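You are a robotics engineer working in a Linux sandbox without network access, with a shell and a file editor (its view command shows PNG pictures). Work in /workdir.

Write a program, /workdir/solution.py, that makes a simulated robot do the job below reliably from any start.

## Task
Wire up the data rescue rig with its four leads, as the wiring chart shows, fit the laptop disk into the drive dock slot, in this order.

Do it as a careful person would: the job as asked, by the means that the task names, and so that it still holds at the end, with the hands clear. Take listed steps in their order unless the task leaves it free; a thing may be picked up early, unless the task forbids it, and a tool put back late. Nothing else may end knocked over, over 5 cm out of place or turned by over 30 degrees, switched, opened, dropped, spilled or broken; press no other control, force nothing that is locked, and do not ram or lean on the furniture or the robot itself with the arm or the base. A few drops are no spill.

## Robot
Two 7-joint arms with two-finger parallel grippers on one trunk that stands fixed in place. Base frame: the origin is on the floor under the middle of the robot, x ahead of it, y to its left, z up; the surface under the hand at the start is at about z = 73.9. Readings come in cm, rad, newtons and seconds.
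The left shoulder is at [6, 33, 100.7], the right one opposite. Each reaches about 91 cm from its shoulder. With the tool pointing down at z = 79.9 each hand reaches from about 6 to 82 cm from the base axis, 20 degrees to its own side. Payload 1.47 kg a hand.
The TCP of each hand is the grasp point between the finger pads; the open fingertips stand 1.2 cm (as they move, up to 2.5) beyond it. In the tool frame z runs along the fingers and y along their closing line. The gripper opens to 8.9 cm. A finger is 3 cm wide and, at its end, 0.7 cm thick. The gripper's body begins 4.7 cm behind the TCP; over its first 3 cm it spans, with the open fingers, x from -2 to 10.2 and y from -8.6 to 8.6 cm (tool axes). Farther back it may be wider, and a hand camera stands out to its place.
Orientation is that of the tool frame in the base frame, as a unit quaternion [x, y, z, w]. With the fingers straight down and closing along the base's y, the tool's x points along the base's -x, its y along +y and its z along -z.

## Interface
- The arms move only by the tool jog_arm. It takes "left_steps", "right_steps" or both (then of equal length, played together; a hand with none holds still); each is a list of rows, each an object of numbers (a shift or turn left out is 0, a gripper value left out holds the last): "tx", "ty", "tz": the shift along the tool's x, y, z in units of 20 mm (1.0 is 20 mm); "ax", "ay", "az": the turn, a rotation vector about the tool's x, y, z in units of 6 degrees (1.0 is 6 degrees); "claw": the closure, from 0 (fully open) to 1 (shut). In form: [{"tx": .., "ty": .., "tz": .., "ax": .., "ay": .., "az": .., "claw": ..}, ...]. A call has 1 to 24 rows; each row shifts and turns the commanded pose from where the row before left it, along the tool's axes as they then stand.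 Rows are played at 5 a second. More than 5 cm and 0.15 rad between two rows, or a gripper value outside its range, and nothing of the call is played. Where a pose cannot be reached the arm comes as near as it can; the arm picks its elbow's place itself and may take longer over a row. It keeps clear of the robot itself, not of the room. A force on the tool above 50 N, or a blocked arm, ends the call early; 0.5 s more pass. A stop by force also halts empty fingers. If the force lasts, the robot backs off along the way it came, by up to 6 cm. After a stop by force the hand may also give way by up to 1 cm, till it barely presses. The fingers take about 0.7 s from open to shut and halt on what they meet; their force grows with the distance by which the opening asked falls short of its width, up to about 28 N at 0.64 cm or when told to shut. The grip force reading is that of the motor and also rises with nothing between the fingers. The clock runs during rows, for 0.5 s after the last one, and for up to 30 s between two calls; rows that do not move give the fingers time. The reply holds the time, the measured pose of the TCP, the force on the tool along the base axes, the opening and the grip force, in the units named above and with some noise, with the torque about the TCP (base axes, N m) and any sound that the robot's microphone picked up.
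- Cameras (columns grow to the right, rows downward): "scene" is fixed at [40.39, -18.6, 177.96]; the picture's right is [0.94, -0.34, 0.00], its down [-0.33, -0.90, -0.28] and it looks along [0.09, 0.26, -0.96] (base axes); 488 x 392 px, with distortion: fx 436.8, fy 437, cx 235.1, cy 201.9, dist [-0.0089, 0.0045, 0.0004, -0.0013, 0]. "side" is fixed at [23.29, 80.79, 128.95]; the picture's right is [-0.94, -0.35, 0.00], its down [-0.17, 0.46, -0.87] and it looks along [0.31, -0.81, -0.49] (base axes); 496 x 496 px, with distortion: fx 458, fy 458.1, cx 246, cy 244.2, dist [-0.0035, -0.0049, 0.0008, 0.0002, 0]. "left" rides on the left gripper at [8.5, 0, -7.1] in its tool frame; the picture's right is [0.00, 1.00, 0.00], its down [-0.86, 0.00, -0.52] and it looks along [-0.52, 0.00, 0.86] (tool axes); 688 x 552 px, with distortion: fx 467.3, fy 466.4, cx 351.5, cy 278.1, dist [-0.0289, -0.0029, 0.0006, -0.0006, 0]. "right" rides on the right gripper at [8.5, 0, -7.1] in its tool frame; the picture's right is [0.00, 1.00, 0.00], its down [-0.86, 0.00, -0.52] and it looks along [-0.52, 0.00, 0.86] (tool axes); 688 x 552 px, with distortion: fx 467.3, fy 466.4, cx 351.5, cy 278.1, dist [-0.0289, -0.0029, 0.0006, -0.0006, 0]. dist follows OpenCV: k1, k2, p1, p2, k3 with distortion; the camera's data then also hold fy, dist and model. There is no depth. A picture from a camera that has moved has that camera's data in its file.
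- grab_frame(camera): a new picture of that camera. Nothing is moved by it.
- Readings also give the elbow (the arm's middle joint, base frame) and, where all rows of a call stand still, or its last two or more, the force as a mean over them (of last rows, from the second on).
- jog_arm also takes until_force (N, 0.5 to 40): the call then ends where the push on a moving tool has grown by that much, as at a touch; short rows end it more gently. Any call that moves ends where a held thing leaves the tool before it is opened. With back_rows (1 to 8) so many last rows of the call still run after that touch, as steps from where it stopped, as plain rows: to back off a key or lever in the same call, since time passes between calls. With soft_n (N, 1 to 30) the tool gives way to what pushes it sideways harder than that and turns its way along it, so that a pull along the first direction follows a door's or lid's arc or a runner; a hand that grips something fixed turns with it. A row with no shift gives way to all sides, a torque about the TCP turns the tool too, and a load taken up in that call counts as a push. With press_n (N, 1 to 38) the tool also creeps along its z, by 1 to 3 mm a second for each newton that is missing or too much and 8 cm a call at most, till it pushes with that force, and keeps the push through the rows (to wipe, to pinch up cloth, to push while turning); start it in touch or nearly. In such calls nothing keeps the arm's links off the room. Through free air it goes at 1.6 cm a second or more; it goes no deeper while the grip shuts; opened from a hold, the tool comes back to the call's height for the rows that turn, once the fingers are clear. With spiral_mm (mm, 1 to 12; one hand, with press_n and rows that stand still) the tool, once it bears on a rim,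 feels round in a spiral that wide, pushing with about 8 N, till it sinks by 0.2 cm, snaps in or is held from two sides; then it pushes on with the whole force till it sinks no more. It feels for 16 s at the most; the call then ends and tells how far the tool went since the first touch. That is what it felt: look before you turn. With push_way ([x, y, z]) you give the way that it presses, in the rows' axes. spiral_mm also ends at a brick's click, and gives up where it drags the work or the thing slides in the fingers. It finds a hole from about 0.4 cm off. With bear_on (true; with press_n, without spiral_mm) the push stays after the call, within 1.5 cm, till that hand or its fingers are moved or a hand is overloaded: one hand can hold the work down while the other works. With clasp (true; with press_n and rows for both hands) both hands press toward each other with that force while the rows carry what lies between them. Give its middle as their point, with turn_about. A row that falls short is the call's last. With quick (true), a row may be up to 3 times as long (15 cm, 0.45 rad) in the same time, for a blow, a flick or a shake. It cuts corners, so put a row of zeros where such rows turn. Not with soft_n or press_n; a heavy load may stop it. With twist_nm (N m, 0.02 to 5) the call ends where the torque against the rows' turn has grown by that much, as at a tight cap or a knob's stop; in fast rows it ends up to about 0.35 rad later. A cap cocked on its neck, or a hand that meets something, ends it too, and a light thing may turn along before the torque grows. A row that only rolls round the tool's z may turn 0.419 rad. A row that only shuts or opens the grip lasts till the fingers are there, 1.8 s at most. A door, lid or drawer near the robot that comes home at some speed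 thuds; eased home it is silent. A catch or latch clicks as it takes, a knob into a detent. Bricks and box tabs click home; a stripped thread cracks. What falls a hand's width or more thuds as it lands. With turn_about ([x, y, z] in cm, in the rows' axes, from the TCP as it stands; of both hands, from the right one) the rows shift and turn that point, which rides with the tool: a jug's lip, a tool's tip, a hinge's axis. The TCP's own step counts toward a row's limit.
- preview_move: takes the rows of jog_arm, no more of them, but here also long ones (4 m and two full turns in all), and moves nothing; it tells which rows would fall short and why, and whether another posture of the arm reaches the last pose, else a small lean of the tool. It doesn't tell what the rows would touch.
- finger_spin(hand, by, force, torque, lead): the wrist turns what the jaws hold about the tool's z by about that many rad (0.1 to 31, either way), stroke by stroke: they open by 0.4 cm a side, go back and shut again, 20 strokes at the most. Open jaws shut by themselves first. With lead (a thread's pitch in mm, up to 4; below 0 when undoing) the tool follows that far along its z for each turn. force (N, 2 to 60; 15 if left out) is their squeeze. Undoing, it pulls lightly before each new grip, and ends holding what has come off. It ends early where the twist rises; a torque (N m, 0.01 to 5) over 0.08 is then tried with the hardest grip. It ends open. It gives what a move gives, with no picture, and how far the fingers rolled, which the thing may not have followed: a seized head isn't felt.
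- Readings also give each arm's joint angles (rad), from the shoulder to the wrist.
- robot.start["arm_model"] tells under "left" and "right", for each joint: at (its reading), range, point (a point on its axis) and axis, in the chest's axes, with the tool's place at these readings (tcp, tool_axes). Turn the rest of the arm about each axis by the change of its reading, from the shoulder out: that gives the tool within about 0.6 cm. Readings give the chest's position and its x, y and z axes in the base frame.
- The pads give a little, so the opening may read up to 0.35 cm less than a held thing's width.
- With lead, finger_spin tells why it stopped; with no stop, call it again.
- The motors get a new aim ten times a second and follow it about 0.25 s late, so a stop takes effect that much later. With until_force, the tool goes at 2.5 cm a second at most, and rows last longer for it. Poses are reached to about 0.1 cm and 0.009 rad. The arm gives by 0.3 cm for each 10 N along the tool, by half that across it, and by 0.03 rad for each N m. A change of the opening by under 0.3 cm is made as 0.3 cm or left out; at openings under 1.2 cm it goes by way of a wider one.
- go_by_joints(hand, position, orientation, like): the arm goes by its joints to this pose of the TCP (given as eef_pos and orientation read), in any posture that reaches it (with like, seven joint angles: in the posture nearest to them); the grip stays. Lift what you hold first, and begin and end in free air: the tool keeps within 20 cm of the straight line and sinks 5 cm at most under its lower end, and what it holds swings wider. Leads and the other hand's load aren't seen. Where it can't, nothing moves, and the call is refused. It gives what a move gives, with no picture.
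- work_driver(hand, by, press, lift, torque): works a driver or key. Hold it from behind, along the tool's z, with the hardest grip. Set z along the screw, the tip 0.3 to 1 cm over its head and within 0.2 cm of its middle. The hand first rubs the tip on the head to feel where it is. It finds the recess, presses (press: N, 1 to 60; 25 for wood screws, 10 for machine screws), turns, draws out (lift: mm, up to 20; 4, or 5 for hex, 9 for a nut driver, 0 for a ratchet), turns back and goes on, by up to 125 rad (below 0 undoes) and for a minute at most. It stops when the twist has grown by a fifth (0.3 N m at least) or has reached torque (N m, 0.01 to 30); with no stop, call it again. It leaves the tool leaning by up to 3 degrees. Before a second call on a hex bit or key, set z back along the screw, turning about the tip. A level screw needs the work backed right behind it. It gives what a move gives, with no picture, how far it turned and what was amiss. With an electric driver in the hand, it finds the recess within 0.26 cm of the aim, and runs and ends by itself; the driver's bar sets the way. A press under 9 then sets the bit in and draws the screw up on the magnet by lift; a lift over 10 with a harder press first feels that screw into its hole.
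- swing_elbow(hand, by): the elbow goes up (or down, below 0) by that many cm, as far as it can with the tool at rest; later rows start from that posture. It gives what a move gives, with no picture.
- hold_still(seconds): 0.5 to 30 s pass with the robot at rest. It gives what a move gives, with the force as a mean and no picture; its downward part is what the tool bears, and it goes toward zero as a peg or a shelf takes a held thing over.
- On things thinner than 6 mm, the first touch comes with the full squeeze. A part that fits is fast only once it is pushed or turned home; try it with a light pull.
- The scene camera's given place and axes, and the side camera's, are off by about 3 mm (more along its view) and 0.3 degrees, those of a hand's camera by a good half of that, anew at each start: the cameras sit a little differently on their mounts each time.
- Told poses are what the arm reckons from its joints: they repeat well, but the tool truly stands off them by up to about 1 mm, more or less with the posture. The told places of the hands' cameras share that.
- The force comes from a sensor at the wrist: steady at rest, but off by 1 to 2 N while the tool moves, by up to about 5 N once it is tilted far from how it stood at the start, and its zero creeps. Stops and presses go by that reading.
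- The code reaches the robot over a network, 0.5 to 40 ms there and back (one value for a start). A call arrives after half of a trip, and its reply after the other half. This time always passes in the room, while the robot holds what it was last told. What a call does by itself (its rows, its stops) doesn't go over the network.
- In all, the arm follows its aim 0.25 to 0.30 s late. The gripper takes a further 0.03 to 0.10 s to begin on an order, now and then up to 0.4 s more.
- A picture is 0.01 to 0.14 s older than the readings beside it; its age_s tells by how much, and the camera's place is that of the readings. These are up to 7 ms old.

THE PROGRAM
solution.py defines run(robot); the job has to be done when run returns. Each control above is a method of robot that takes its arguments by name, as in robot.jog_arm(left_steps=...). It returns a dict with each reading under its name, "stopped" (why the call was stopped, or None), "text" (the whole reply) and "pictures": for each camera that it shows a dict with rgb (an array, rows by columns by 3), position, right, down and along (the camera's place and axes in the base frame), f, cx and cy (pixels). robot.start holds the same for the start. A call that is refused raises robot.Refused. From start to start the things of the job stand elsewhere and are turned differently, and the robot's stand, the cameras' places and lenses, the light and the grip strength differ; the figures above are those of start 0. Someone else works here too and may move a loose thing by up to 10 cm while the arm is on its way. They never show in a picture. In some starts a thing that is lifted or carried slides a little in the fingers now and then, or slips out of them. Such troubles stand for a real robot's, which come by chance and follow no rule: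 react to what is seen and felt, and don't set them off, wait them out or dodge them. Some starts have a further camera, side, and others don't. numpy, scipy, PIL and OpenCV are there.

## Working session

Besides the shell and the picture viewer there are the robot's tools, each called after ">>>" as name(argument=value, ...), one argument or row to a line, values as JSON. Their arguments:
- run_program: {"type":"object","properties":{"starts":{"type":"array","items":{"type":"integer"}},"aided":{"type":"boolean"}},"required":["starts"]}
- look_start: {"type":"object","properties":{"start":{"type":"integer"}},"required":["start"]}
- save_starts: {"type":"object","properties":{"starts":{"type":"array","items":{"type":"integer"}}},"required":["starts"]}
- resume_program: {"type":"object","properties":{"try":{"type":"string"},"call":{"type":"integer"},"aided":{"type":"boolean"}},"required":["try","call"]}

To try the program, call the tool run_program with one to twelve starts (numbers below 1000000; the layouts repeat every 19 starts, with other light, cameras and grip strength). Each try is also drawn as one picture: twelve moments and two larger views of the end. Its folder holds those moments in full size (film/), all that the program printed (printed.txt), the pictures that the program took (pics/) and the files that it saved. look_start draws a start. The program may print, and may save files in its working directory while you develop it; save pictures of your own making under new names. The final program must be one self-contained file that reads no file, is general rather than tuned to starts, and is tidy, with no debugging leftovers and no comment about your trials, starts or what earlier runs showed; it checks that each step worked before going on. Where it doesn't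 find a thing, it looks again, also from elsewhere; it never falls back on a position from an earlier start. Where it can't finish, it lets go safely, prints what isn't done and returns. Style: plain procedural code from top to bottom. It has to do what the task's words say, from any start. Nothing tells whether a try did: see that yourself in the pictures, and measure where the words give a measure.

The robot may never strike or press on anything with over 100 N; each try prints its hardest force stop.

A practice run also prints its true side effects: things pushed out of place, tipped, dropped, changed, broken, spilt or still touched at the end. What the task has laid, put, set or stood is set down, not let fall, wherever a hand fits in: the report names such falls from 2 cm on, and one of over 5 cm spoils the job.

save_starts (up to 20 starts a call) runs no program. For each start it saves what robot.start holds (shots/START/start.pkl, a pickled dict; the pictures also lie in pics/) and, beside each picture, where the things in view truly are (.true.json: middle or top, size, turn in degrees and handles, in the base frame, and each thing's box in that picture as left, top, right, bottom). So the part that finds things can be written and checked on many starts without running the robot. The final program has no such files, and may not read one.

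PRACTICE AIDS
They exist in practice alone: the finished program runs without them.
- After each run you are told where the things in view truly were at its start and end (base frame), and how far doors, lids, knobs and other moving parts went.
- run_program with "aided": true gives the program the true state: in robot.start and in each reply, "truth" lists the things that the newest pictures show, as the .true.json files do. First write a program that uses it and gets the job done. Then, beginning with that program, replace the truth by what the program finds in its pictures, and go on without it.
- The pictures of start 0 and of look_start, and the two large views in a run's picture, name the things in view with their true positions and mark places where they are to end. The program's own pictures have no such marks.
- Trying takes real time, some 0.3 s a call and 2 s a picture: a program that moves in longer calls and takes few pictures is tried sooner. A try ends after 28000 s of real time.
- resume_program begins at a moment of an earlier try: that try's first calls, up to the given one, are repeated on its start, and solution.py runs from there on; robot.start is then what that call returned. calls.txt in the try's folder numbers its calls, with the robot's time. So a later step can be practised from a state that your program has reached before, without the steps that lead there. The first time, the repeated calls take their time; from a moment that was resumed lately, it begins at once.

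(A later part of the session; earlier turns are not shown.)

View /workdir/v/a.png

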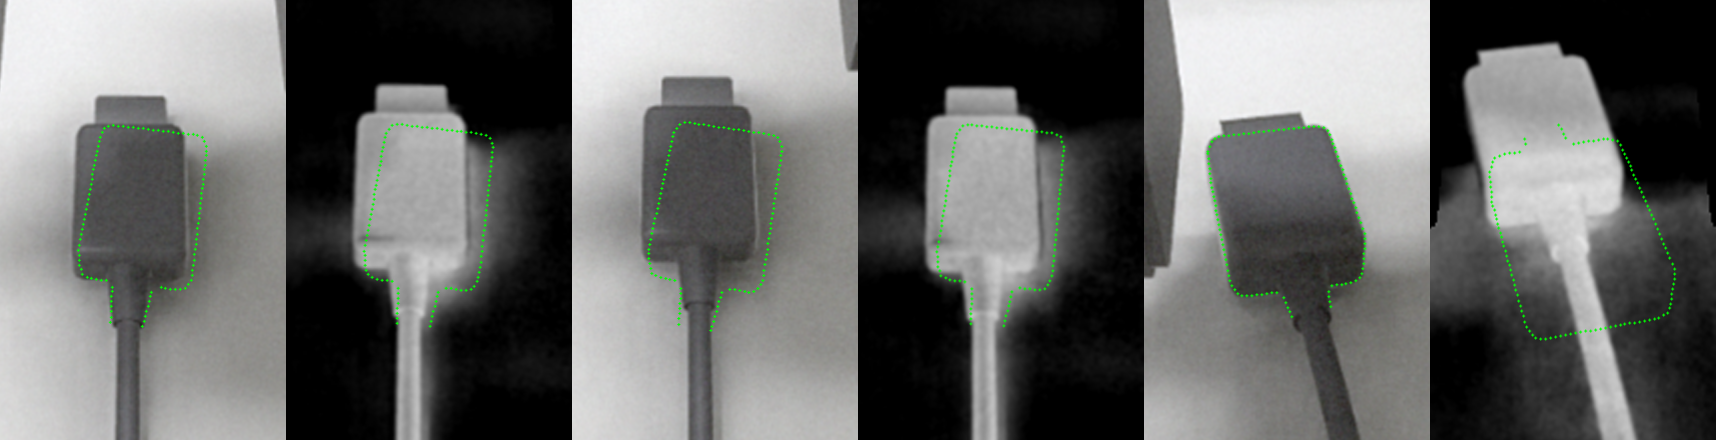

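```bash
cd /workdir && ls && cat src/p0_facts.py src/p1_vision.py
```

```text
ba.pkl
ba.py
build.py
debug.py
dev.py
kin.py
lib0.py
lib1.py
mock.py
mont.py
pics
planes.pkl
pr.sh
rp.py
runs
shots
show.py
sm.py
sol.py
solution.py
src
start0
sweep.py
t1.py
t2.py
t3.py
t4.py
t5.py
t6.py
t7.py
t8.py
t_arm.py
t_disk.py
t_disk2.py
t_lay.py
t_mount.py
t_mount2.py
t_plugs.py
t_print.py
v
x_disk.py
"""Wire up the data rescue rig with its four leads, then fit the laptop disk into the dock.

Lengths are in cm, forces in N, and poses are 4 x 4 matrices in the base frame.
A device's frame lies on the table under the middle of its front, x pointing into it.
A plug's frame lies in the middle of its shoulder, x along the metal tip.
The disk's frame lies in the middle of its contact edge, z up, the label facing -x.
"""
from collections import Counter
from functools import lru_cache
from itertools import product
from types import SimpleNamespace

import cv2
import numpy as np
from PIL import Image, ImageDraw, ImageFont
from scipy.ndimage import map_coordinates
from scipy.spatial.transform import Rotation

# ----------------------------------------------------------------------------------------
# The things of the job
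# ----------------------------------------------------------------------------------------

# The wiring chart: each lead and the two sockets that it joins.
CHART = {
    "red": (("POWER UNIT", "12 V OUT"), ("DRIVE DOCK", "12 V IN")),
    "blue": (("DRIVE DOCK", "DATA"), ("RESCUE COMPUTER", "SOURCE")),
    "yellow": (("RESCUE COMPUTER", "NETWORK"), ("BACKUP SERVER", "NETWORK")),
    "black": (("RESCUE COMPUTER", "VIDEO"), ("SMALL MONITOR", "VIDEO")),
}

# A plug's body (width, thickness), the length of its tip, and its socket's rim (width, height).
PLUGS = {
    "red": SimpleNamespace(width=1.2, thick=1.2, tip=1.0, rim=(0.72, 0.72)),
    "blue": SimpleNamespace(width=1.7, thick=1.0, tip=0.9, rim=(1.41, 0.66)),
    "yellow": SimpleNamespace(width=1.6, thick=1.4, tip=1.3, rim=(1.38, 1.01)),
    "black": SimpleNamespace(width=2.1, thick=1.1, tip=0.9, rim=(1.61, 0.66)),
}
BODY_LENGTH = 3.0
RELIEF_LENGTH = 1.0
SOCKET_HEIGHT = 4.5

# For a device: how far to the right of the dock to look for it first, its case (depth, width,
# height) and the size of its printed name. For each of its sockets: its place to the right of
# the middle, its kind of plug and the size of its printed label.
DEVICES = {
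    "POWER UNIT": SimpleNamespace(right=-14, case=(10.5, 9.8, 7.5), name=(7.86, 0.84), sockets={
        "12 V OUT": (0.0, "red", (4.22, 0.67))}),
    "DRIVE DOCK": SimpleNamespace(right=0, case=(8.5, 11.8, 7.5), name=(7.68, 0.84), sockets={
        "12 V IN": (-2.8, "red", (3.18, 0.67)),
        "DATA": (2.8, "blue", (2.52, 0.67))}),
    "RESCUE COMPUTER": SimpleNamespace(right=21, case=(14.5, 21.6, 8.1), name=(12.46, 0.84), sockets={
        "SOURCE": (-7.8, "blue", (4.04, 0.67)),
        "KEYBOARD": (-2.6, "blue", (4.44, 0.56)),
        "VIDEO": (2.6, "black", (2.96, 0.67)),
        "NETWORK": (7.8, "yellow", (4.42, 0.62))}),
    "BACKUP SERVER": SimpleNamespace(right=40, case=(15.0, 9.8, 10.2), name=(8.12, 0.68), sockets={
        "NETWORK": (0.0, "yellow", (4.42, 0.62))}),
    "SMALL MONITOR": SimpleNamespace(right=55, case=(10.5, 12.8, 7.5), name=(10.44, 0.84), sockets={
        "VIDEO": (0.0, "black", (2.96, 0.67))}),
}
NAME_HEIGHT = 1.36
LABEL_HEIGHT = 6.27
SCREEN = ((7.0, 10.0), (-16.5, 6.5), (7.0, 23.5))

# The disk (thickness, width, height), its label's lines (text, height, size), and the floor
# of the dock's slot in the dock's frame.
DISK = (0.95, 7.0, 10.0)
DISK_LABEL = (("Skerrytek", 8.14, (4.41, 0.88)), ("500 GB", 6.92, (4.2, 0.95)),
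              ("Ticket 44", 5.69, (4.9, 0.96)), ("Copy all files", 4.46, (4.87, 0.87)))
DISK_BOX = ((-0.5, 0.5), (-3.5, 3.5), (0.0, 10.0))
STAND = (((-3.0, 3.0), (-4.8, 4.8), (-0.7, -0.2)), ((-1.6, 1.6), (-4.5, 4.5), (-0.7, 2.1)))
SLOT_FLOOR = (5.4, 0.0, 4.4)

FULL_OPENING = 8.9
EMPTY = 0.1
UP = np.array([0.0, 0.0, 1.0])

# What is known of the robot and the room; run() fills it in.
job = SimpleNamespace()


class Trouble(Exception):
    """A step did not work out."""


# ----------------------------------------------------------------------------------------
# Geometry
# ----------------------------------------------------------------------------------------

def turn_matrix(vector):
    return cv2.Rodrigues(np.asarray(vector, float))[0]


def turn_vector(matrix):
    return Rotation.from_matrix(matrix[:3, :3]).as_rotvec()


def frame(place=(0, 0, 0), yaw=0.0, pitch=0.0, roll=0.0):
    """The pose at a place, turned by yaw, pitch and roll in degrees."""
    pose = np.eye(4)
    pose[:3, :3] = Rotation.from_euler("ZYX", [yaw, pitch, roll], degrees=True).as_matrix()
    pose[:3, 3] = place
    return pose


def inverse(pose):
    return np.linalg.inv(pose)


def place_of(pose):
    return pose[:3, 3].copy()


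def yaw_of(pose):
    return np.degrees(np.arctan2(pose[1, 0], pose[0, 0]))


def wrapped(degrees):
    return (degrees + 180) % 360 - 180


def shifted(pose, by):
    """The pose moved by a vector of the base frame."""
    pose = pose.copy()
    pose[:3, 3] += by
    return pose


def nudged(pose, change):
    """The pose moved by a shift and a turn vector in its own axes."""
    step = np.eye(4)
    step[:3, 3] = change[:3]
    step[:3, :3] = turn_matrix(change[3:])
    return pose @ step


def difference(pose, other):
    """The change that nudges one pose into the other."""
    step = inverse(pose) @ other
    return np.r_[step[:3, 3], turn_vector(step)]


def distance(pose, other):
    return np.linalg.norm(pose[:3, 3] - other[:3, 3])


def placed(pose, points):
    return np.asarray(points, float) @ pose[:3, :3].T + pose[:3, 3]


def corners(xs, ys, zs):
    return np.array([(x, y, z) for x in xs for y in ys for z in zs], float)


def improve(change, residuals, slack, outlier=np.inf):
    """One robust Gauss-Newton step on a pose change whose parts have the spreads slack."""
    slack = np.asarray(slack, float)
    free = np.flatnonzero(slack)
    now = residuals(change)
    steps = np.diag([0.02] * 3 + [0.004] * 3)[free]
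    slopes = np.array([(residuals(change + step) - now) / step.sum() for step in steps])
    weighted = slopes / (1 + (now / outlier) ** 2)
    change = change.copy()
    change[free] -= np.linalg.solve(weighted @ slopes.T + np.diag(slack[free] ** -2.0),
                                    weighted @ now + change[free] / slack[free] ** 2)
    return change


def finger_reach(opening):
    """How far the fingertips stand beyond the TCP; the fingers swing on links of 5.5 cm."""
    return np.sqrt(5.5 ** 2 - (opening / 2 - 0.9) ** 2) - 3.02


def finger_blocks(opening):
    """Boxes (x, y and z ranges in the tool frame) round both fingers and their links."""
    end, inner = finger_reach(opening), opening / 2
    return [((-half, half), (side * inner, side * (inner + thick)), (end - far, end - near))
            for half, thick, near, far in ((1.6, 0.65, 0.0, 2.0), (0.8, 1.3, 0.45, 3.8),
                                           (1.7, 0.8, 1.6, 3.8), (1.9, 2.9, 3.6, 6.0),
                                           (1.9, 4.4, 5.0, 9.0))
            for side in (-1, 1)]


# ----------------------------------------------------------------------------------------
# Pictures
# ----------------------------------------------------------------------------------------

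def make_view(picture, mount=None):
    """An undistorted picture with its camera; mount corrects the camera's told pose."""
    lens = np.array([[picture["f"], 0, picture["cx"]],
                     [0, picture.get("fy", picture["f"]), picture["cy"]], [0, 0, 1]])
    rgb = np.asarray(picture["rgb"], np.float32)
    maps = cv2.initUndistortRectifyMap(lens, np.asarray(picture.get("dist", np.zeros(5)), float),
                                       None, lens, rgb.shape[1::-1], cv2.CV_32FC1)
    rgb = cv2.remap(rgb, *maps, cv2.INTER_CUBIC, borderMode=cv2.BORDER_REPLICATE).clip(0)
    pose = np.eye(4)
    pose[:3] = np.transpose([picture[key] for key in ("right", "down", "along", "position")])
    some = rgb[::4, ::4].reshape(-1, 3)
    plain = some[some.min(1) > 0.6 * some.max(1)]
    rgb /= np.median(plain[plain.sum(1) >= np.percentile(plain.sum(1), 60)], axis=0)
    return SimpleNamespace(rgb=rgb, grey=rgb.mean(2), lens=lens,
                           pose=pose if mount is None else pose @ mount,
                           open=np.ones(rgb.shape[:2], np.uint8))


def project(view, points):
    seen = placed(inverse(view.pose), points) @ view.lens.T
    return seen[..., :2] / np.maximum(seen[..., 2:], 0.5)


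def blank_out(view, mask, points, rim=3):
    """Clear the part of a mask that the convex solid with these corners covers."""
    depth = placed(inverse(view.pose), points)[:, 2] - 1
    before, behind = np.flatnonzero(depth > 0), np.flatnonzero(depth <= 0)
    cuts = [(points[one] * depth[other] - points[other] * depth[one]) / (depth[other] - depth[one])
            for one in before for other in behind]
    if len(before):
        pixels = project(view, list(points[before]) + cuts)
        hull = cv2.convexHull(np.round(pixels).astype(np.int32))
        cv2.fillConvexPoly(mask, hull, 0)
        cv2.polylines(mask, [hull], True, 0, 2 * rim)


def flatten(view, layer, origin, across, down, shape):
    """Resample a layer of a view onto a plane whose pixel steps are across and down."""
    plane = np.transpose([np.r_[across, 0], np.r_[down, 0], np.r_[origin, 1]])
    warp = view.lens @ (inverse(view.pose) @ plane)[:3]
    flat = cv2.warpPerspective(layer, warp, shape[::-1],
                               flags=cv2.INTER_LINEAR | cv2.WARP_INVERSE_MAP)
    rows, columns = np.ogrid[:shape[0], :shape[1]]
    flat[warp[2, 0] * columns + warp[2, 1] * rows + warp[2, 2] < 1] = 0
    return flat


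def blur(layer, width):
    return cv2.GaussianBlur(layer, (0, 0), width)


def disc(width):
    size = int(width) | 1
    return cv2.getStructuringElement(cv2.MORPH_ELLIPSE, (size, size))


# ----------------------------------------------------------------------------------------
# Finding things by their print
# ----------------------------------------------------------------------------------------

PRINT_STEP = 0.05


@lru_cache(None)
def lettering(text):
    """A line of text as white on black, cut to its ink."""
    font = ImageFont.load_default(96)
    sheet = Image.new("L", (110 * len(text), 160))
    ImageDraw.Draw(sheet).text((10, 10), text, fill=255, font=font, stroke_width=2)
    return np.asarray(sheet.crop(sheet.getbbox()), np.float32) / 255


def draw_print(width, bottom, top, lines, sockets=(), depth=0.0):
    """The expected look of a face: lines (text, right, up, size, ink), sockets (right, kind, hole)."""
    fine = PRINT_STEP / 5
    shape = round((top - bottom) / PRINT_STEP), round(width / PRINT_STEP)
    sheet = np.zeros((5 * shape[0], 5 * shape[1]), np.float32)
    for text, right, up, size, ink in lines:
        word = cv2.resize(lettering(text), (round(size[0] / fine), round(size[1] / fine)))
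        row = round((top - up) / fine - word.shape[0] / 2)
        column = round((right + width / 2) / fine - word.shape[1] / 2)
        sheet[row:row + word.shape[0], column:column + word.shape[1]] += ink * word
    ups, rights = np.mgrid[:sheet.shape[0], :sheet.shape[1]] * fine + fine / 2
    for right, kind, hole in sockets:
        sideways, upward = np.abs(rights - width / 2 - right), np.abs(top - ups - SOCKET_HEIGHT)
        wide, high = PLUGS[kind].rim
        outside = (np.hypot(sideways, upward) - wide / 2 if kind == "red"
                   else np.maximum(sideways - wide / 2, upward - high / 2))
        sheet[outside < 0.03] = hole + 1
        sheet[outside < -0.03] = hole
    return SimpleNamespace(sheet=cv2.resize(sheet, shape[::-1], interpolation=cv2.INTER_AREA),
                           corner=(depth, (width - PRINT_STEP) / 2, top - PRINT_STEP / 2))


@lru_cache(None)
def device_print(name):
    device = DEVICES[name]
    ink = -1 if name == "POWER UNIT" else 1
    hole = {"POWER UNIT": -1.0, "BACKUP SERVER": -0.75}.get(name, -0.15)
    lines = [(name, 0, NAME_HEIGHT, device.name, ink)]
    lines += [(text, right, LABEL_HEIGHT, size, ink)
              for text, (right, _, size) in device.sockets.items()]
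    return draw_print(device.case[1] - 0.6, 0.5, 7.0, lines,
                      [(right, kind, hole) for right, kind, _ in device.sockets.values()])


def socket_print(socket):
    """The part of a device's print right round one socket (device, label)."""
    name, label = socket
    whole = device_print(name)
    depth, left, top = whole.corner
    row = round((top - SOCKET_HEIGHT - 1.0) / PRINT_STEP)
    column = round((left + DEVICES[name].sockets[label][0] - 1.4) / PRINT_STEP)
    return SimpleNamespace(sheet=whole.sheet[row:row + 40, column:column + 56],
                           corner=(depth, left - column * PRINT_STEP, top - row * PRINT_STEP))


@lru_cache(None)
def disk_print():
    lines = [(text, 0, up, size, -1) for text, up, size in DISK_LABEL]
    return draw_print(5.6, 3.2, 8.7, lines, depth=-DISK[0] / 2)


def face_picture(view, layer, pose, pattern, border=0, coarse=1):
    """A layer of a view, flattened onto a printed face and a border of so many pixels."""
    across, down = -pose[:3, 1] * PRINT_STEP, -pose[:3, 2] * PRINT_STEP
    origin = placed(pose, pattern.corner) + (across + down) * ((coarse - 1) / 2 - border * coarse)
    shape = tuple(side // coarse + 2 * border for side in pattern.sheet.shape)
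    return flatten(view, layer, origin, across * coarse, down * coarse, shape)


def detail(layer, seen, width):
    """The strokes of about that width in the seen part of a layer, at even contrast."""
    def smooth(values, by):
        return blur(values * seen, by) / (blur(seen, by) + 1e-3)
    strokes = (smooth(layer, width) - smooth(layer, 2.5 * width)) * seen
    power = smooth(strokes ** 2, 4 * width)
    return strokes / np.sqrt(power + 0.3 * (power * seen).sum() / (seen.sum() + 1) + 1e-9)


def search_print(view, pattern, guesses, reach):
    """The best match of a print within reach of any guessed pose, along that pose's face."""
    coarse = 2
    rows, columns = (side // coarse for side in pattern.sheet.shape)
    sheet = cv2.resize(pattern.sheet, (columns, rows), interpolation=cv2.INTER_AREA)
    wanted = detail(sheet, np.ones_like(sheet), 1.3)
    border = round(reach / PRINT_STEP / coarse)
    best = -1.0, guesses[0]
    for pose in guesses:
        seen = (face_picture(view, view.open * 255, pose, pattern, border, coarse) == 255)
        found = detail(face_picture(view, view.grey, pose, pattern, border, coarse),
                       seen.astype(np.float32), 1.3)
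        power = cv2.matchTemplate(found ** 2, np.ones_like(wanted), cv2.TM_CCORR)
        full = (wanted ** 2).sum()
        match = cv2.matchTemplate(found, wanted, cv2.TM_CCORR) / np.sqrt(
            full * np.maximum(power, 0.3 * full))
        _, score, _, (column, row) = cv2.minMaxLoc(match)
        if score > best[0]:
            offset = np.array([0, border - column, border - row]) * PRINT_STEP * coarse
            best = score, pose @ frame(offset)
    return best


def fit_print(views, pattern, guess, slack, widths=(3.0, 1.5)):
    """The pose at which a print matches the views best, and how well it does (0 to 1)."""
    change, score = np.zeros(6), 0.0
    for width in widths:
        parts = []
        for view in views:
            seen = face_picture(view, view.open * 255, nudged(guess, change), pattern) == 255
            seen = cv2.erode(seen.astype(np.float32), disc(5))
            wanted = detail(pattern.sheet, seen, width)
            if (wanted ** 2).sum() > 100:
                parts.append((view, seen, wanted))
        if not parts:
            return guess, 0.0
        model = np.concatenate([wanted.ravel() for _, _, wanted in parts])

        def residuals(trial):
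            pose = nudged(guess, trial)
            found = np.concatenate([
                detail(face_picture(view, view.grey, pose, pattern), seen, width).ravel()
                for view, seen, _ in parts])
            return (found * np.linalg.norm(model) / (np.linalg.norm(found) + 1e-9) - model) / 5

        for _ in range(12):
            before, change = change, improve(change, residuals, slack)
            if np.abs((change - before) * [1, 1, 1, 5, 5, 5]).max() < 0.003:
                break
        score = 1 - 12.5 * (residuals(change) ** 2).sum() / (model ** 2).sum()
    return nudged(guess, change), score


# ----------------------------------------------------------------------------------------
# Finding things by their outline
# ----------------------------------------------------------------------------------------

def outline(view, pose, parts, covers):
    """Points (own frame) along the outline of convex parts, with outward picture normals."""
    solids = list(parts) + list(covers)
    pixels = [project(view, placed(pose, solid)).astype(np.float32) for solid in solids]
    rings = [cv2.convexHull(some, returnPoints=False).ravel() for some in pixels]
    points, normals = [], []
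    for index, part in enumerate(parts):
        ring = np.r_[rings[index], rings[index][0]]
        sides = np.diff(pixels[index][ring], axis=0)
        lengths = np.linalg.norm(sides, axis=1) + 1e-6
        run = np.r_[0, np.cumsum(lengths)]
        stops = np.arange(0, run[-1], max(2.5, run[-1] / 200))
        side = np.searchsorted(run, stops, "right") - 1
        spots = np.transpose([np.interp(stops, run, axis) for axis in part[ring].T])
        bare = np.ones(len(spots), bool)
        for other in set(range(len(solids))) - {index}:
            hull = pixels[other][rings[other]]
            bare &= [cv2.pointPolygonTest(hull, tuple(pixel), True) < -1.5
                     for pixel in project(view, placed(pose, spots))]
        points.append(spots[bare])
        normals.append((sides[side, ::-1] * [1, -1] / lengths[side, None])[bare])
    return np.vstack(points), np.vstack(normals)


def nearest_edges(layer, pixels, normals, reach):
    """Along each normal: the offset of the strongest near fall of the layer, and its steepness."""
    offsets = np.arange(-reach - 1, reach + 1.1, 0.5)
    line = pixels[:, None] + offsets[:, None] * normals[:, None]
    values = map_coordinates(layer, (line[..., 1], line[..., 0]), order=1, mode="nearest")
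    fall = (values[:, :-4] - values[:, 4:]) / 2
    offsets = offsets[2:-2]
    peaks = (fall[:, 1:-1] >= fall[:, :-2]) & (fall[:, 1:-1] >= fall[:, 2:])
    merit = fall[:, 1:-1] * peaks * np.exp(-(offsets[1:-1] / reach) ** 2)
    best, rows = merit.argmax(1) + 1, np.arange(len(pixels))
    before, top, after = (fall[rows, best + shift] for shift in (-1, 0, 1))
    fine = 0.25 * (before - after) / np.minimum(before - 2 * top + after, -1e-6)
    return offsets[best] + fine.clip(-0.25, 0.25), top * (merit.max(1) > 0)


def fit_outline(sights, parts, covers, guess, slack, reaches=(9, 6, 4, 3), faint=0.012):
    """Fit a solid's pose to sights (view, layer, mask), in whose layers the solid is bright.

    Gives the pose, and the share of its visible outline that lies on an edge.
    """
    change, share = np.zeros(6), 0.0
    for reach in reaches:
        pose, matches, visible = nudged(guess, change), [], 0
        for view, layer, mask in sights:
            points, normals = outline(view, pose, parts, covers)
            pixels = project(view, placed(pose, points))
            seen = map_coordinates(mask, pixels.T[::-1], order=0) > 0
            offsets, steep = nearest_edges(layer, pixels, normals, reach)
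            good = seen & (steep > faint)
            visible += seen.sum()
            matches.append((view, points[good], normals[good],
                            ((pixels * normals).sum(1) + offsets)[good]))
        if sum(len(match[1]) for match in matches) < 12:
            return guess, 0.0

        def residuals(trial):
            return np.concatenate([
                (project(view, placed(nudged(guess, trial), points)) * normals).sum(1) - goals
                for view, points, normals, goals in matches]) / 2

        for _ in range(3):
            change = improve(change, residuals, slack, outlier=reach / 7)
        share = (np.abs(residuals(change)) < 0.75).sum() / max(visible, 30)
    return nudged(guess, change), share


def finger_plates(opening):
    """The rubber pad and the plate of both fingers, with round corners, in the tool frame."""
    arc = np.linspace(0, np.pi / 2, 7)
    plates = []
    for half, short, faces in ((1.5, 0.1, (0.0, 0.2)), (1.6, 0.0, (0.15, 0.64))):
        end = finger_reach(opening) - short
        edge = [(sign * (half - 0.4 + 0.4 * np.cos(angle)), end - 0.4 + 0.4 * np.sin(angle))
                for angle in arc for sign in (-1, 1)] + [(-half, end - 3.6), (half, end - 3.6)]
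        plates += [np.array([(x, side * (opening / 2 + out), z) for x, z in edge for out in faces])
                   for side in (-1, 1)]
    return plates


def camera_mount(view, tool, opening):
    """The correction of a hand camera's told pose that puts the fingertips where it sees them."""
    covers = [corners(*block) for block in finger_blocks(opening)[4:]]
    to_camera = inverse(view.pose) @ tool
    plates, covers = ([placed(to_camera, solid) for solid in solids]
                      for solids in (finger_plates(opening), covers))
    pose, share = fit_outline([(view, blur(-view.grey, 0.8), np.ones_like(view.open))], plates,
                              covers, view.pose, [0.3, 0.3, 0.4, 0.002, 0.002, 0.005],
                              reaches=(22, 14, 8, 5, 3, 3), faint=0.04)
    return inverse(pose) @ view.pose, share
```

```bash
cd /workdir && cat src/p2_find.py src/p3_arms.py
```

```text
# ----------------------------------------------------------------------------------------
# Finding things by their colour
# ----------------------------------------------------------------------------------------

MAP_STEP = 0.1


def colour_layer(view, colour):
    """How strongly each pixel has a lead's colour: about 0.6 on the lead and 0 on the table."""
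    smooth = blur(view.rgb, 0.9)
    red, green, blue = smooth.transpose(2, 0, 1)

    def lead(one, other):
        return (one - other) / (one + other + 0.04)

    if colour == "red":
        return lead(red, green) - np.abs(lead(green, blue)) / 2
    if colour == "yellow":
        return lead(np.minimum(red, green), blue)
    if colour == "blue":
        return np.minimum(lead(blue, red), 3 * lead(blue, green))
    light = smooth.max(2)
    coarse = cv2.resize(light, None, fx=1 / 8, fy=1 / 8, interpolation=cv2.INTER_AREA)
    plug_wide = 3.4 * view.lens[0, 0] / (view.pose[2, 3] - job.table + 3) / 8
    ground = blur(cv2.morphologyEx(coarse, cv2.MORPH_CLOSE, disc(plug_wide + 2)), 1.5)
    tint = np.maximum(lead(light, smooth.min(2)) - 0.15, 0)
    return 1 - light / cv2.resize(ground, light.shape[::-1]).clip(0.3) - 2 * tint


def lead_mask(view, colour):
    """The pixels of a lead. Of the black one only those at a sharp edge, which shadows lack."""
    mask = colour_layer(view, colour) > 0.4
    if colour == "black":
        smooth = blur(view.rgb, 0.9)
        mask &= smooth.max(2) < 0.5 * cv2.dilate(smooth.min(2), disc(11))
    return mask


def table_map(view, layer, middle, height, half):
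    """A layer as it would lie at that height, within half of a place; rows run along y."""
    size = 2 * round(half / MAP_STEP) + 1
    return flatten(view, layer, np.r_[middle[:2] - half, height], (MAP_STEP, 0, 0),
                   (0, MAP_STEP, 0), (size, size))


def view_middle(view, height):
    """Where a view's axis comes down to that height."""
    along = view.pose[:3, 2]
    return place_of(view.pose) + along * (height - view.pose[2, 3]) / min(along[2], -0.3)


def patch_of(view, mask, height, least_width):
    """The middle of the largest patch of a mask that is at least so wide, or None."""
    middle, half = view_middle(view, height), 45
    flat = table_map(view, mask.astype(np.uint8) * view.open, middle, height, half)
    flat = cv2.morphologyEx(flat, cv2.MORPH_OPEN, disc(least_width / MAP_STEP))
    count, _, stats, centres = cv2.connectedComponentsWithStats(flat)
    if count < 2:
        return None
    largest = 1 + stats[1:, cv2.CC_STAT_AREA].argmax()
    return np.r_[middle[:2] - half + centres[largest] * MAP_STEP, height]


@lru_cache(None)
def plug_shape(colour):
    """A plug's body and strain relief, and apart from them the start of its cable."""
    plug, rounding, inset = PLUGS[colour], 0.22, 0.245
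    core = corners((inset - BODY_LENGTH, -inset), np.array([-1, 1]) * (plug.width / 2 - inset),
                   np.array([-1, 1]) * (plug.thick / 2 - inset))
    ball = np.array([way / np.linalg.norm(way) for way in corners(*[(-1, 0, 1)] * 3) if way.any()])
    body = (core[:, None] + rounding * ball).reshape(-1, 3)

    def rod(*rings):
        return np.array([(x, radius * np.cos(angle), radius * np.sin(angle))
                         for x, radius in rings for angle in np.arange(16) * np.pi / 8])

    relief = rod((-BODY_LENGTH, 0.38), (-BODY_LENGTH - RELIEF_LENGTH, 0.27))
    cable = rod((-BODY_LENGTH - RELIEF_LENGTH, 0.25), (-BODY_LENGTH - RELIEF_LENGTH - 1, 0.3))
    return [body, relief], [cable]


def plug_blocks(colour):
    """Boxes round a plug's tip, its body and its strain relief."""
    plug = PLUGS[colour]
    return [(along, (-wide / 2, wide / 2), (-high / 2, high / 2)) for along, (wide, high) in (
        ((0, plug.tip), np.array(plug.rim) - 0.14), ((-BODY_LENGTH, 0), (plug.width, plug.thick)),
        ((-BODY_LENGTH - RELIEF_LENGTH - 0.5, -BODY_LENGTH), (0.6, 0.6)))]


@lru_cache(None)
def plug_stencils(colour, yaw):
    """Map weights for where a plug of that yaw shows its colour, and for where it does not."""
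    across, along = np.mgrid[-42:43, -42:43] * MAP_STEP
    cosine, sine = np.cos(np.radians(yaw)), np.sin(np.radians(yaw))
    ahead = along * cosine + across * sine
    aside = np.abs(across * cosine - along * sine)
    end, half = BODY_LENGTH / 2, PLUGS[colour].width / 2
    outside = np.maximum(np.abs(ahead) - end, aside - half)
    body = outside < 0
    tail = (ahead < -end) & (ahead > -end - 2.4) & (aside < 0.22)
    flanks = (outside > 0.3) & (outside < 0.8) & (aside > 0.55) & (ahead < end)
    nose = (ahead > end + 1.2) & (ahead < end + 2.4) & (aside < 0.4)
    return (np.float32(0.7 * body / body.sum() + 0.3 * tail / tail.sum()),
            np.float32(0.85 * flanks / flanks.sum() + 0.15 * nose / nose.sum()))


def plug_guesses(view, colour, layer, mask):
    """The likeliest poses of plugs that lie on the table, with their scores, best first."""
    height = job.table + PLUGS[colour].thick / 2
    middle, half = view_middle(view, height), min(36, view.pose[2, 3] - height)
    coloured, plain = (table_map(view, np.float32(part * mask), middle, height, half)
                       for part in (layer > 0.33, layer <= 0.33))
    yaws = range(-180, 180, 10)
    scores, best_yaw = np.zeros(coloured.shape, np.float32), np.zeros(coloured.shape)
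    for yaw in yaws:
        inside, around = plug_stencils(colour, yaw)
        score = cv2.filter2D(coloured, -1, inside) ** 2 * cv2.filter2D(plain, -1, around)
        best_yaw[score > scores] = yaw
        scores = np.maximum(scores, score)
    guesses = []
    while len(guesses) < 5 and scores.max() > 0.3:
        _, score, _, (column, row) = cv2.minMaxLoc(scores)
        place = np.r_[middle[:2] - half + np.array([column, row]) * MAP_STEP, height]
        yaw = best_yaw[row, column]
        guesses.append((score, frame(place, yaw) @ frame((BODY_LENGTH / 2, 0, 0))))
        cv2.ellipse(scores, (column, row), (28, 11), yaw, 0, 360, 0, -1)
    return guesses


def plug_middle(pose):
    return placed(pose, (-BODY_LENGTH / 2, 0, 0))


def plugs_in(view, colour):
    """The loose plugs of one colour that a view shows, the surest first."""
    sight = view, colour_layer(view, colour), table_mask(view)
    plugs = []
    for score, guess in plug_guesses(view, colour, *sight[1:]):
        pose, share = max((fit_outline([sight], *plug_shape(colour), guess @ frame((ahead, 0, 0)),
                                       [0.5, 0.5, 0, 0, 0, 0.2]) for ahead in (0, 0.5, -0.4)),
                          key=lambda fit: fit[1])
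        if share > 0.3 and score + share > 0.9:
            plugs.append(SimpleNamespace(colour=colour, pose=pose, sureness=score + share,
                                         sight=sight))
    return distinct(plugs)


def distinct(plugs):
    """The plugs, surest first, without those that lie on a surer one or on its strain relief."""
    kept = []
    for plug in sorted(plugs, key=lambda plug: -plug.sureness):
        seen_from = [placed(inverse(other.pose), plug_middle(plug.pose)) for other in kept]
        if not any(-6 < x < 1 and abs(y) < 1.05 for x, y, _ in seen_from):
            kept.append(plug)
    return kept


def front_mask(view):
    """Where a view shows the bench in front of the devices or beside their row."""
    mask = np.ones_like(view.open)
    rows, columns = np.ogrid[:mask.shape[0], :mask.shape[1]]
    rays = (inverse(job.rig) @ view.pose)[:3, :3] @ inverse(view.lens)
    ahead, aside, up = (ray[0] * columns + ray[1] * rows + ray[2] for ray in rays)
    x, y, z = on_rig(place_of(view.pose))
    run = z / np.maximum(-up, 0.05)
    mask[x + run * ahead > np.where(y + run * aside > 22, 20, 4)] = 0
    return mask * view.open


def table_mask(view):
    """Where a view can show loose leads: not on the rig, the disk or the fitted plugs."""
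    mask = front_mask(view)
    for pose, block in solid_things():
        blank_out(view, mask, placed(pose, corners(*block)), rim=2)
    return mask


def socket_pose(socket):
    """The pose of a plug that is fully home in a socket (device, label)."""
    name, label = socket
    return job.devices[name] @ frame((0, -DEVICES[name].sockets[label][0], SOCKET_HEIGHT))


def solid_things():
    """Boxes (pose and ranges) round the devices, the fitted plugs and the disk in its stand."""
    boxes = []
    for name, pose in job.devices.items():
        deep, wide, high = DEVICES[name].case
        boxes.append((pose, ((0, deep), (-wide / 2, wide / 2), (0, high))))
        if name == "SMALL MONITOR":
            boxes.append((pose, SCREEN))
    for socket, colour in job.fitted.items():
        boxes += [(socket_pose(socket), block) for block in plug_blocks(colour)]
    if job.stand is not None:
        boxes += [(job.stand, block) for block in STAND]
    if job.disk is not None:
        boxes.append((job.disk, DISK_BOX))
    return boxes


# ----------------------------------------------------------------------------------------
# The arms' postures
# ----------------------------------------------------------------------------------------

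AWKWARD = 3.5


def tool_pose(place, yaw=0.0, tilt=0.0):
    """Fingers down and the camera looking along the yaw; tilt swings the fingertips forward."""
    return frame(place, yaw, pitch=180 - tilt)


def make_hand(name, start):
    """An arm's chain of joints in the base frame, and the told pose of its camera on the tool."""
    model = start["arm_model"][name]
    chest = frame(start["chest position"])
    chest[:3, :3] = Rotation.from_matrix(np.transpose(start["chest axes"])).as_matrix()
    end = frame(model["tcp"])
    end[:3, :3] = Rotation.from_matrix(np.transpose(model["tool_axes"])).as_matrix()
    axes = np.array(model["axis"]) @ chest[:3, :3].T
    hand = SimpleNamespace(
        name=name, side=1 if name == "left" else -1, at=np.array(model["at"]),
        limits=np.transpose(model["range"]), points=placed(chest, model["point"]),
        axes=axes / np.linalg.norm(axes, axis=1, keepdims=True), end=chest @ end,
        mount=np.eye(4), parked=False, load=None)
    hand.aim = tool_of(hand)
    hand.camera = inverse(hand.aim) @ make_view(start["pictures"][name]).pose
    return hand


def tool_of(hand):
    pose = frame(job.reading[hand.name + "_eef_pos"])
    pose[:3, :3] = Rotation.from_quat(job.reading[hand.name + "_orientation"]).as_matrix()
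    return pose


def joints_of(hand):
    return np.array(job.reading[hand.name + "_joint angles"], float)


def roll_sign(hand):
    return 1 if joints_of(hand)[6] > 0 else -1


def force_on(hand):
    return np.array(job.reading[hand.name + "_ft_force"], float)


def opening_of(hand):
    return job.reading[hand.name + "_grip_width"]


def forward(hand, joints):
    """The tool's pose, and a point and the axis of every joint, at these joint angles."""
    moved, points, axes = np.eye(4), [], []
    for point, axis, angle in zip(hand.points, hand.axes, joints - hand.at):
        points.append(placed(moved, point))
        axes.append(moved[:3, :3] @ axis)
        hinge = np.eye(4)
        hinge[:3, :3] = turn_matrix(axis * angle)
        hinge[:3, 3] = point - hinge[:3, :3] @ point
        moved = moved @ hinge
    return moved @ hand.end, np.array(points), np.array(axes)


def swivel_of(points):
    """How far the elbow is swung to the left about the line from shoulder to wrist."""
    (x, y, z), elbow = points[4] - points[0], points[3] - points[0]
    left = np.array([-y, x, 0]) * np.sqrt(x * x + y * y + z * z)
    return np.arctan2(elbow @ left, elbow @ [-x * z, -y * z, x * x + y * y])


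def solve_joints(hand, pose, joints, swivel=None):
    """Joint angles near the given ones that reach a pose, with that swivel if given, or None."""
    for _ in range(30):
        now, points, axes = forward(hand, joints)
        error = np.r_[(pose[:3, 3] - now[:3, 3]) / 30, turn_vector(pose[:3, :3] @ now[:3, :3].T)]
        slopes = np.vstack([np.cross(axes, now[:3, 3] - points).T / 30, axes.T])
        if swivel is not None:
            row, swung = np.zeros(7), swivel_of(points)
            for joint in range(4):
                trial = points.copy()
                trial[joint:] += 1e-4 * np.cross(axes[joint], points[joint:] - points[joint])
                row[joint] = (swivel_of(trial) - swung) / 1e-4
            error, slopes = np.r_[error, swivel - swung], np.vstack([slopes, row])
        if np.abs(error).max() < 5e-4:
            return joints
        step = slopes.T @ np.linalg.solve(slopes @ slopes.T + 1e-5 * np.eye(len(error)), error)
        joints = joints + step * min(1, 0.5 / np.abs(step).max())
    return None


def postures(hand, pose):
    """The best (cost, joints) that reach a pose, for either sign of the wrist's roll.

    The roll's stop lies where the camera faces the shoulder, so what is held cannot be
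    taken from one sign to the other. Swinging the elbow moves the stop out of the way.
    """
    best = {}
    x, y, _ = place_of(pose) - hand.points[0]
    upright = solve_joints(hand, pose, np.array(
        [-hand.side * np.arctan2(y, x), 0.4, 0, 2.1, 0, 0.7,
         hand.side * (np.radians(yaw_of(pose)) - np.arctan2(y, x))]), 0.0)
    for way in (-1, 1):
        joints = upright
        for swivel in range(0, 49, 12):
            if joints is not None:
                joints = solve_joints(hand, pose, joints, np.radians(way * swivel))
            if joints is None:
                break
            if np.cos(joints[2]) < 0:
                joints = joints * [1, -1, 1, 1, 1, 1, 1] + [np.pi, 0, np.pi, 0, 0, 0, 0]
            joints = np.radians(wrapped(np.degrees(joints)))
            margin = np.minimum(joints - hand.limits[0], hand.limits[1] - joints).min()
            room, sign = elbow_room(hand, joints), np.sign(joints[6])
            cost = ((swivel / 40) ** 2 + 8 * max(0.35 - margin, 0) + 20 * max(0.15 - margin, 0)
                    + 2 * max(1 - joints[3], 0) + 10 * max(0.5 - joints[3], 0) + max(4 - room, 0)
                    + 0.2 * max(-hand.side * pose[1, 3] - 8, 0))
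            if (margin > 0.04 and joints[3] > 0.25 and room > 0
                    and cost < best.get(sign, (np.inf,))[0]):
                best[sign] = cost, joints
    return best


def elbow_room(hand, joints):
    """How much nearer the elbow may come to the wall at the monitor's end of the bench."""
    elbow = forward(hand, joints)[1][3]
    room = elbow[1] - job.hands["right"].points[0, 1] + 8
    monitor = job.devices.get("SMALL MONITOR")
    return room if monitor is None else max(room, placed(inverse(monitor), elbow)[1] + 14)


# ----------------------------------------------------------------------------------------
# Moving
# ----------------------------------------------------------------------------------------

CRUISE_HEIGHT = 16.0


def jog(hand, goal, step=2.0, **options):
    """Move the tool straight to a near pose in steps of that length; tell if it was stopped."""
    start, change = hand.aim, difference(hand.aim, goal)
    count = int(max(np.linalg.norm(change[:3]) / step, np.linalg.norm(change[3:]) / 0.12)) + 1
    count = min(count, 24)
    rows = []
    for index in range(count):
        shift = turn_matrix(change[3:] * index / count).T @ change[:3] / count / 2
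        turn = np.degrees(change[3:]) / count / 6
        rows.append(dict(zip(("tx", "ty", "tz", "ax", "ay", "az"), map(float, (*shift, *turn)))))
    job.reading = job.robot.jog_arm(**{hand.name + "_steps": rows}, **options)
    now, stopped = tool_of(hand), bool(job.reading["stopped"])
    hand.aim = goal
    if stopped and "until_force" in options:
        way = place_of(goal) - place_of(start)
        short = (place_of(goal) - place_of(now)) @ way / (way @ way + 1e-9)
        hand.aim = shifted(goal, -short * way)
    elif stopped or distance(now, goal) > 0.5 + 0.1 * np.linalg.norm(force_on(hand)):
        print("  jog short", job.reading["stopped"], place_of(now) - place_of(goal))  #D
        hand.aim = now
    return stopped


def settle(hand, goal):
    """Bring the tool to a near pose as exactly as the arm allows."""
    jog(hand, goal, step=0.8)
    for _ in range(2):
        error = place_of(goal) - place_of(tool_of(hand))
        if not 0.04 < np.abs(error[1:]).max() < 0.4:
            break
        jog(hand, shifted(hand.aim, 0.8 * error))


def set_opening(hand, opening):
    claw = float(np.clip(1 - opening / FULL_OPENING, 0, 1))
    if opening == 0 or abs(opening - opening_of(hand)) > 0.15:
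        job.reading = job.robot.jog_arm(**{hand.name + "_steps": [{"claw": claw}]})


def waypoints(hand, start, end, stray, depth=3):
    """Stops (pose, joints) up to the end, between which moves by joints stay nearly straight."""
    joints = (start[1] + end[1]) / 2
    halfway = forward(hand, joints)[0]
    wanted = shifted(halfway, (place_of(start[0]) + place_of(end[0])) / 2 - place_of(halfway))
    if abs(start[1][6] - end[1][6]) < 2:
        wanted[:3, :3] = nudged(start[0], difference(start[0], end[0]) / 2)[:3, :3]
    off = distance(halfway, wanted) + 4 * np.linalg.norm(difference(halfway, wanted)[3:])
    joints = solve_joints(hand, wanted, joints) if depth and off > stray else None
    if joints is None or (joints < hand.limits[0]).any() or (joints > hand.limits[1]).any():
        return [end]
    return (waypoints(hand, start, (wanted, joints), stray, depth - 1)
            + waypoints(hand, (wanted, joints), end, stray, depth - 1))


def balk(hand, reason):
    """The trouble of an arm that cannot go on; later plans favour the other arm or posture."""
    job.balks[hand.name, roll_sign(hand)] += 2
    return Trouble("the %s arm %s" % (hand.name, reason))


def travel(hand, goal, sign=None, stray=0.8):
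    """Move the tool nearly straight to a pose, in the best posture with that sign of roll."""
    options = postures(hand, goal)
    sign = sign or roll_sign(hand)
    if sign not in options:
        raise balk(hand, "cannot reach a pose")
    start, end = (tool_of(hand), joints_of(hand)), (goal, options[sign][1])
    for pose, joints in waypoints(hand, start, end, stray):
        try:
            job.reading = job.robot.go_by_joints(
                hand=hand.name, position=place_of(pose).tolist(), like=joints.tolist(),
                orientation=Rotation.from_matrix(pose[:3, :3]).as_quat().tolist())
        except job.robot.Refused as refusal:
            raise balk(hand, "refused a move: %s" % refusal) from None
        hand.aim = pose
        if np.abs(joints_of(hand) - joints).max() > 0.5: print("  posture", joints, joints_of(hand))  #D
        if job.reading["stopped"] or distance(tool_of(hand), pose) > 1.0:
            hand.aim = tool_of(hand)
            print("  stop", job.reading["stopped"], place_of(pose), place_of(hand.aim), force_on(hand))  #D
            raise Trouble("the %s arm was held up on its way" % hand.name)


def rise(hand):
    """Take an empty hand straight up until it is above everything on the table."""
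    lack = job.table + CRUISE_HEIGHT - hand.aim[2, 3]
    if lack > 1:
        goal = shifted(hand.aim, UP * lack)
        if roll_sign(hand) in postures(hand, goal):
            travel(hand, goal)
        else:
            jog(hand, goal, step=3.0)


def rest_pose(hand, sign):
    """A pose in free air in front of the hand's own shoulder, clear of the other arm's work."""
    place = np.r_[hand.points[0, :2] + (25, 3 * hand.side), job.table + 27]
    return tool_pose(place, (7 - 35 * sign) * hand.side)


def park(hand):
    if not hand.parked:
        rise(hand)
        travel(hand, rest_pose(hand, roll_sign(hand)), stray=3.0)
        hand.parked = True


def fly(hand, goal, sign=None):
    """Take an empty hand over everything to a pose, with the other hand out of the way."""
    options, now = postures(hand, goal), roll_sign(hand)
    if not options:
        raise balk(hand, "cannot reach a pose")
    sign = sign or min(options, key=lambda one: options[one][0] + 2 * (one != now))
    for other in job.hands.values():
        if other is not hand:
            park(other)
    hand.parked = False
    rise(hand)
    if sign != now:
        travel(hand, rest_pose(hand, now), stray=3.0)
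        travel(hand, rest_pose(hand, sign), sign, stray=3.0)
    lack = job.table + CRUISE_HEIGHT - goal[2, 3]
    if lack > 1:
        travel(hand, goal @ frame((0, 0, lack / goal[2, 2])), stray=2.0)
    travel(hand, goal, stray=0.8 if lack > 1 else 2.0)


def hand_view(hand, picture):
    """A view of a hand's camera, with the hand's own fingers masked."""
    view = make_view(picture, hand.mount)
    view.tool = view.pose @ inverse(hand.camera @ hand.mount)
    for block in finger_blocks(opening_of(hand)):
        blank_out(view, view.open, placed(view.tool, corners(*block)))
    return view


def look(hand):
    return hand_view(hand, job.robot.grab_frame(camera=hand.name)["pictures"][hand.name])


def look_at(target, yaw, tilt, span, hands=None):
    """A view of a place from that far, by the hand that gets there most easily, or None."""
    def effort(hand):
        return np.linalg.norm(target - hand.points[0]) + 12 * hand.parked

    for hand in sorted(hands or job.hands.values(), key=effort):
        tool = tool_pose((0, 0, 0), yaw, tilt)
        tool = shifted(tool, target - placed(tool @ hand.camera, (0, 0, span)))
        if any(cost < AWKWARD for cost, _ in postures(hand, tool).values()):
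            fly(hand, tool)
            set_opening(hand, FULL_OPENING)
            return look(hand)
    return None
```

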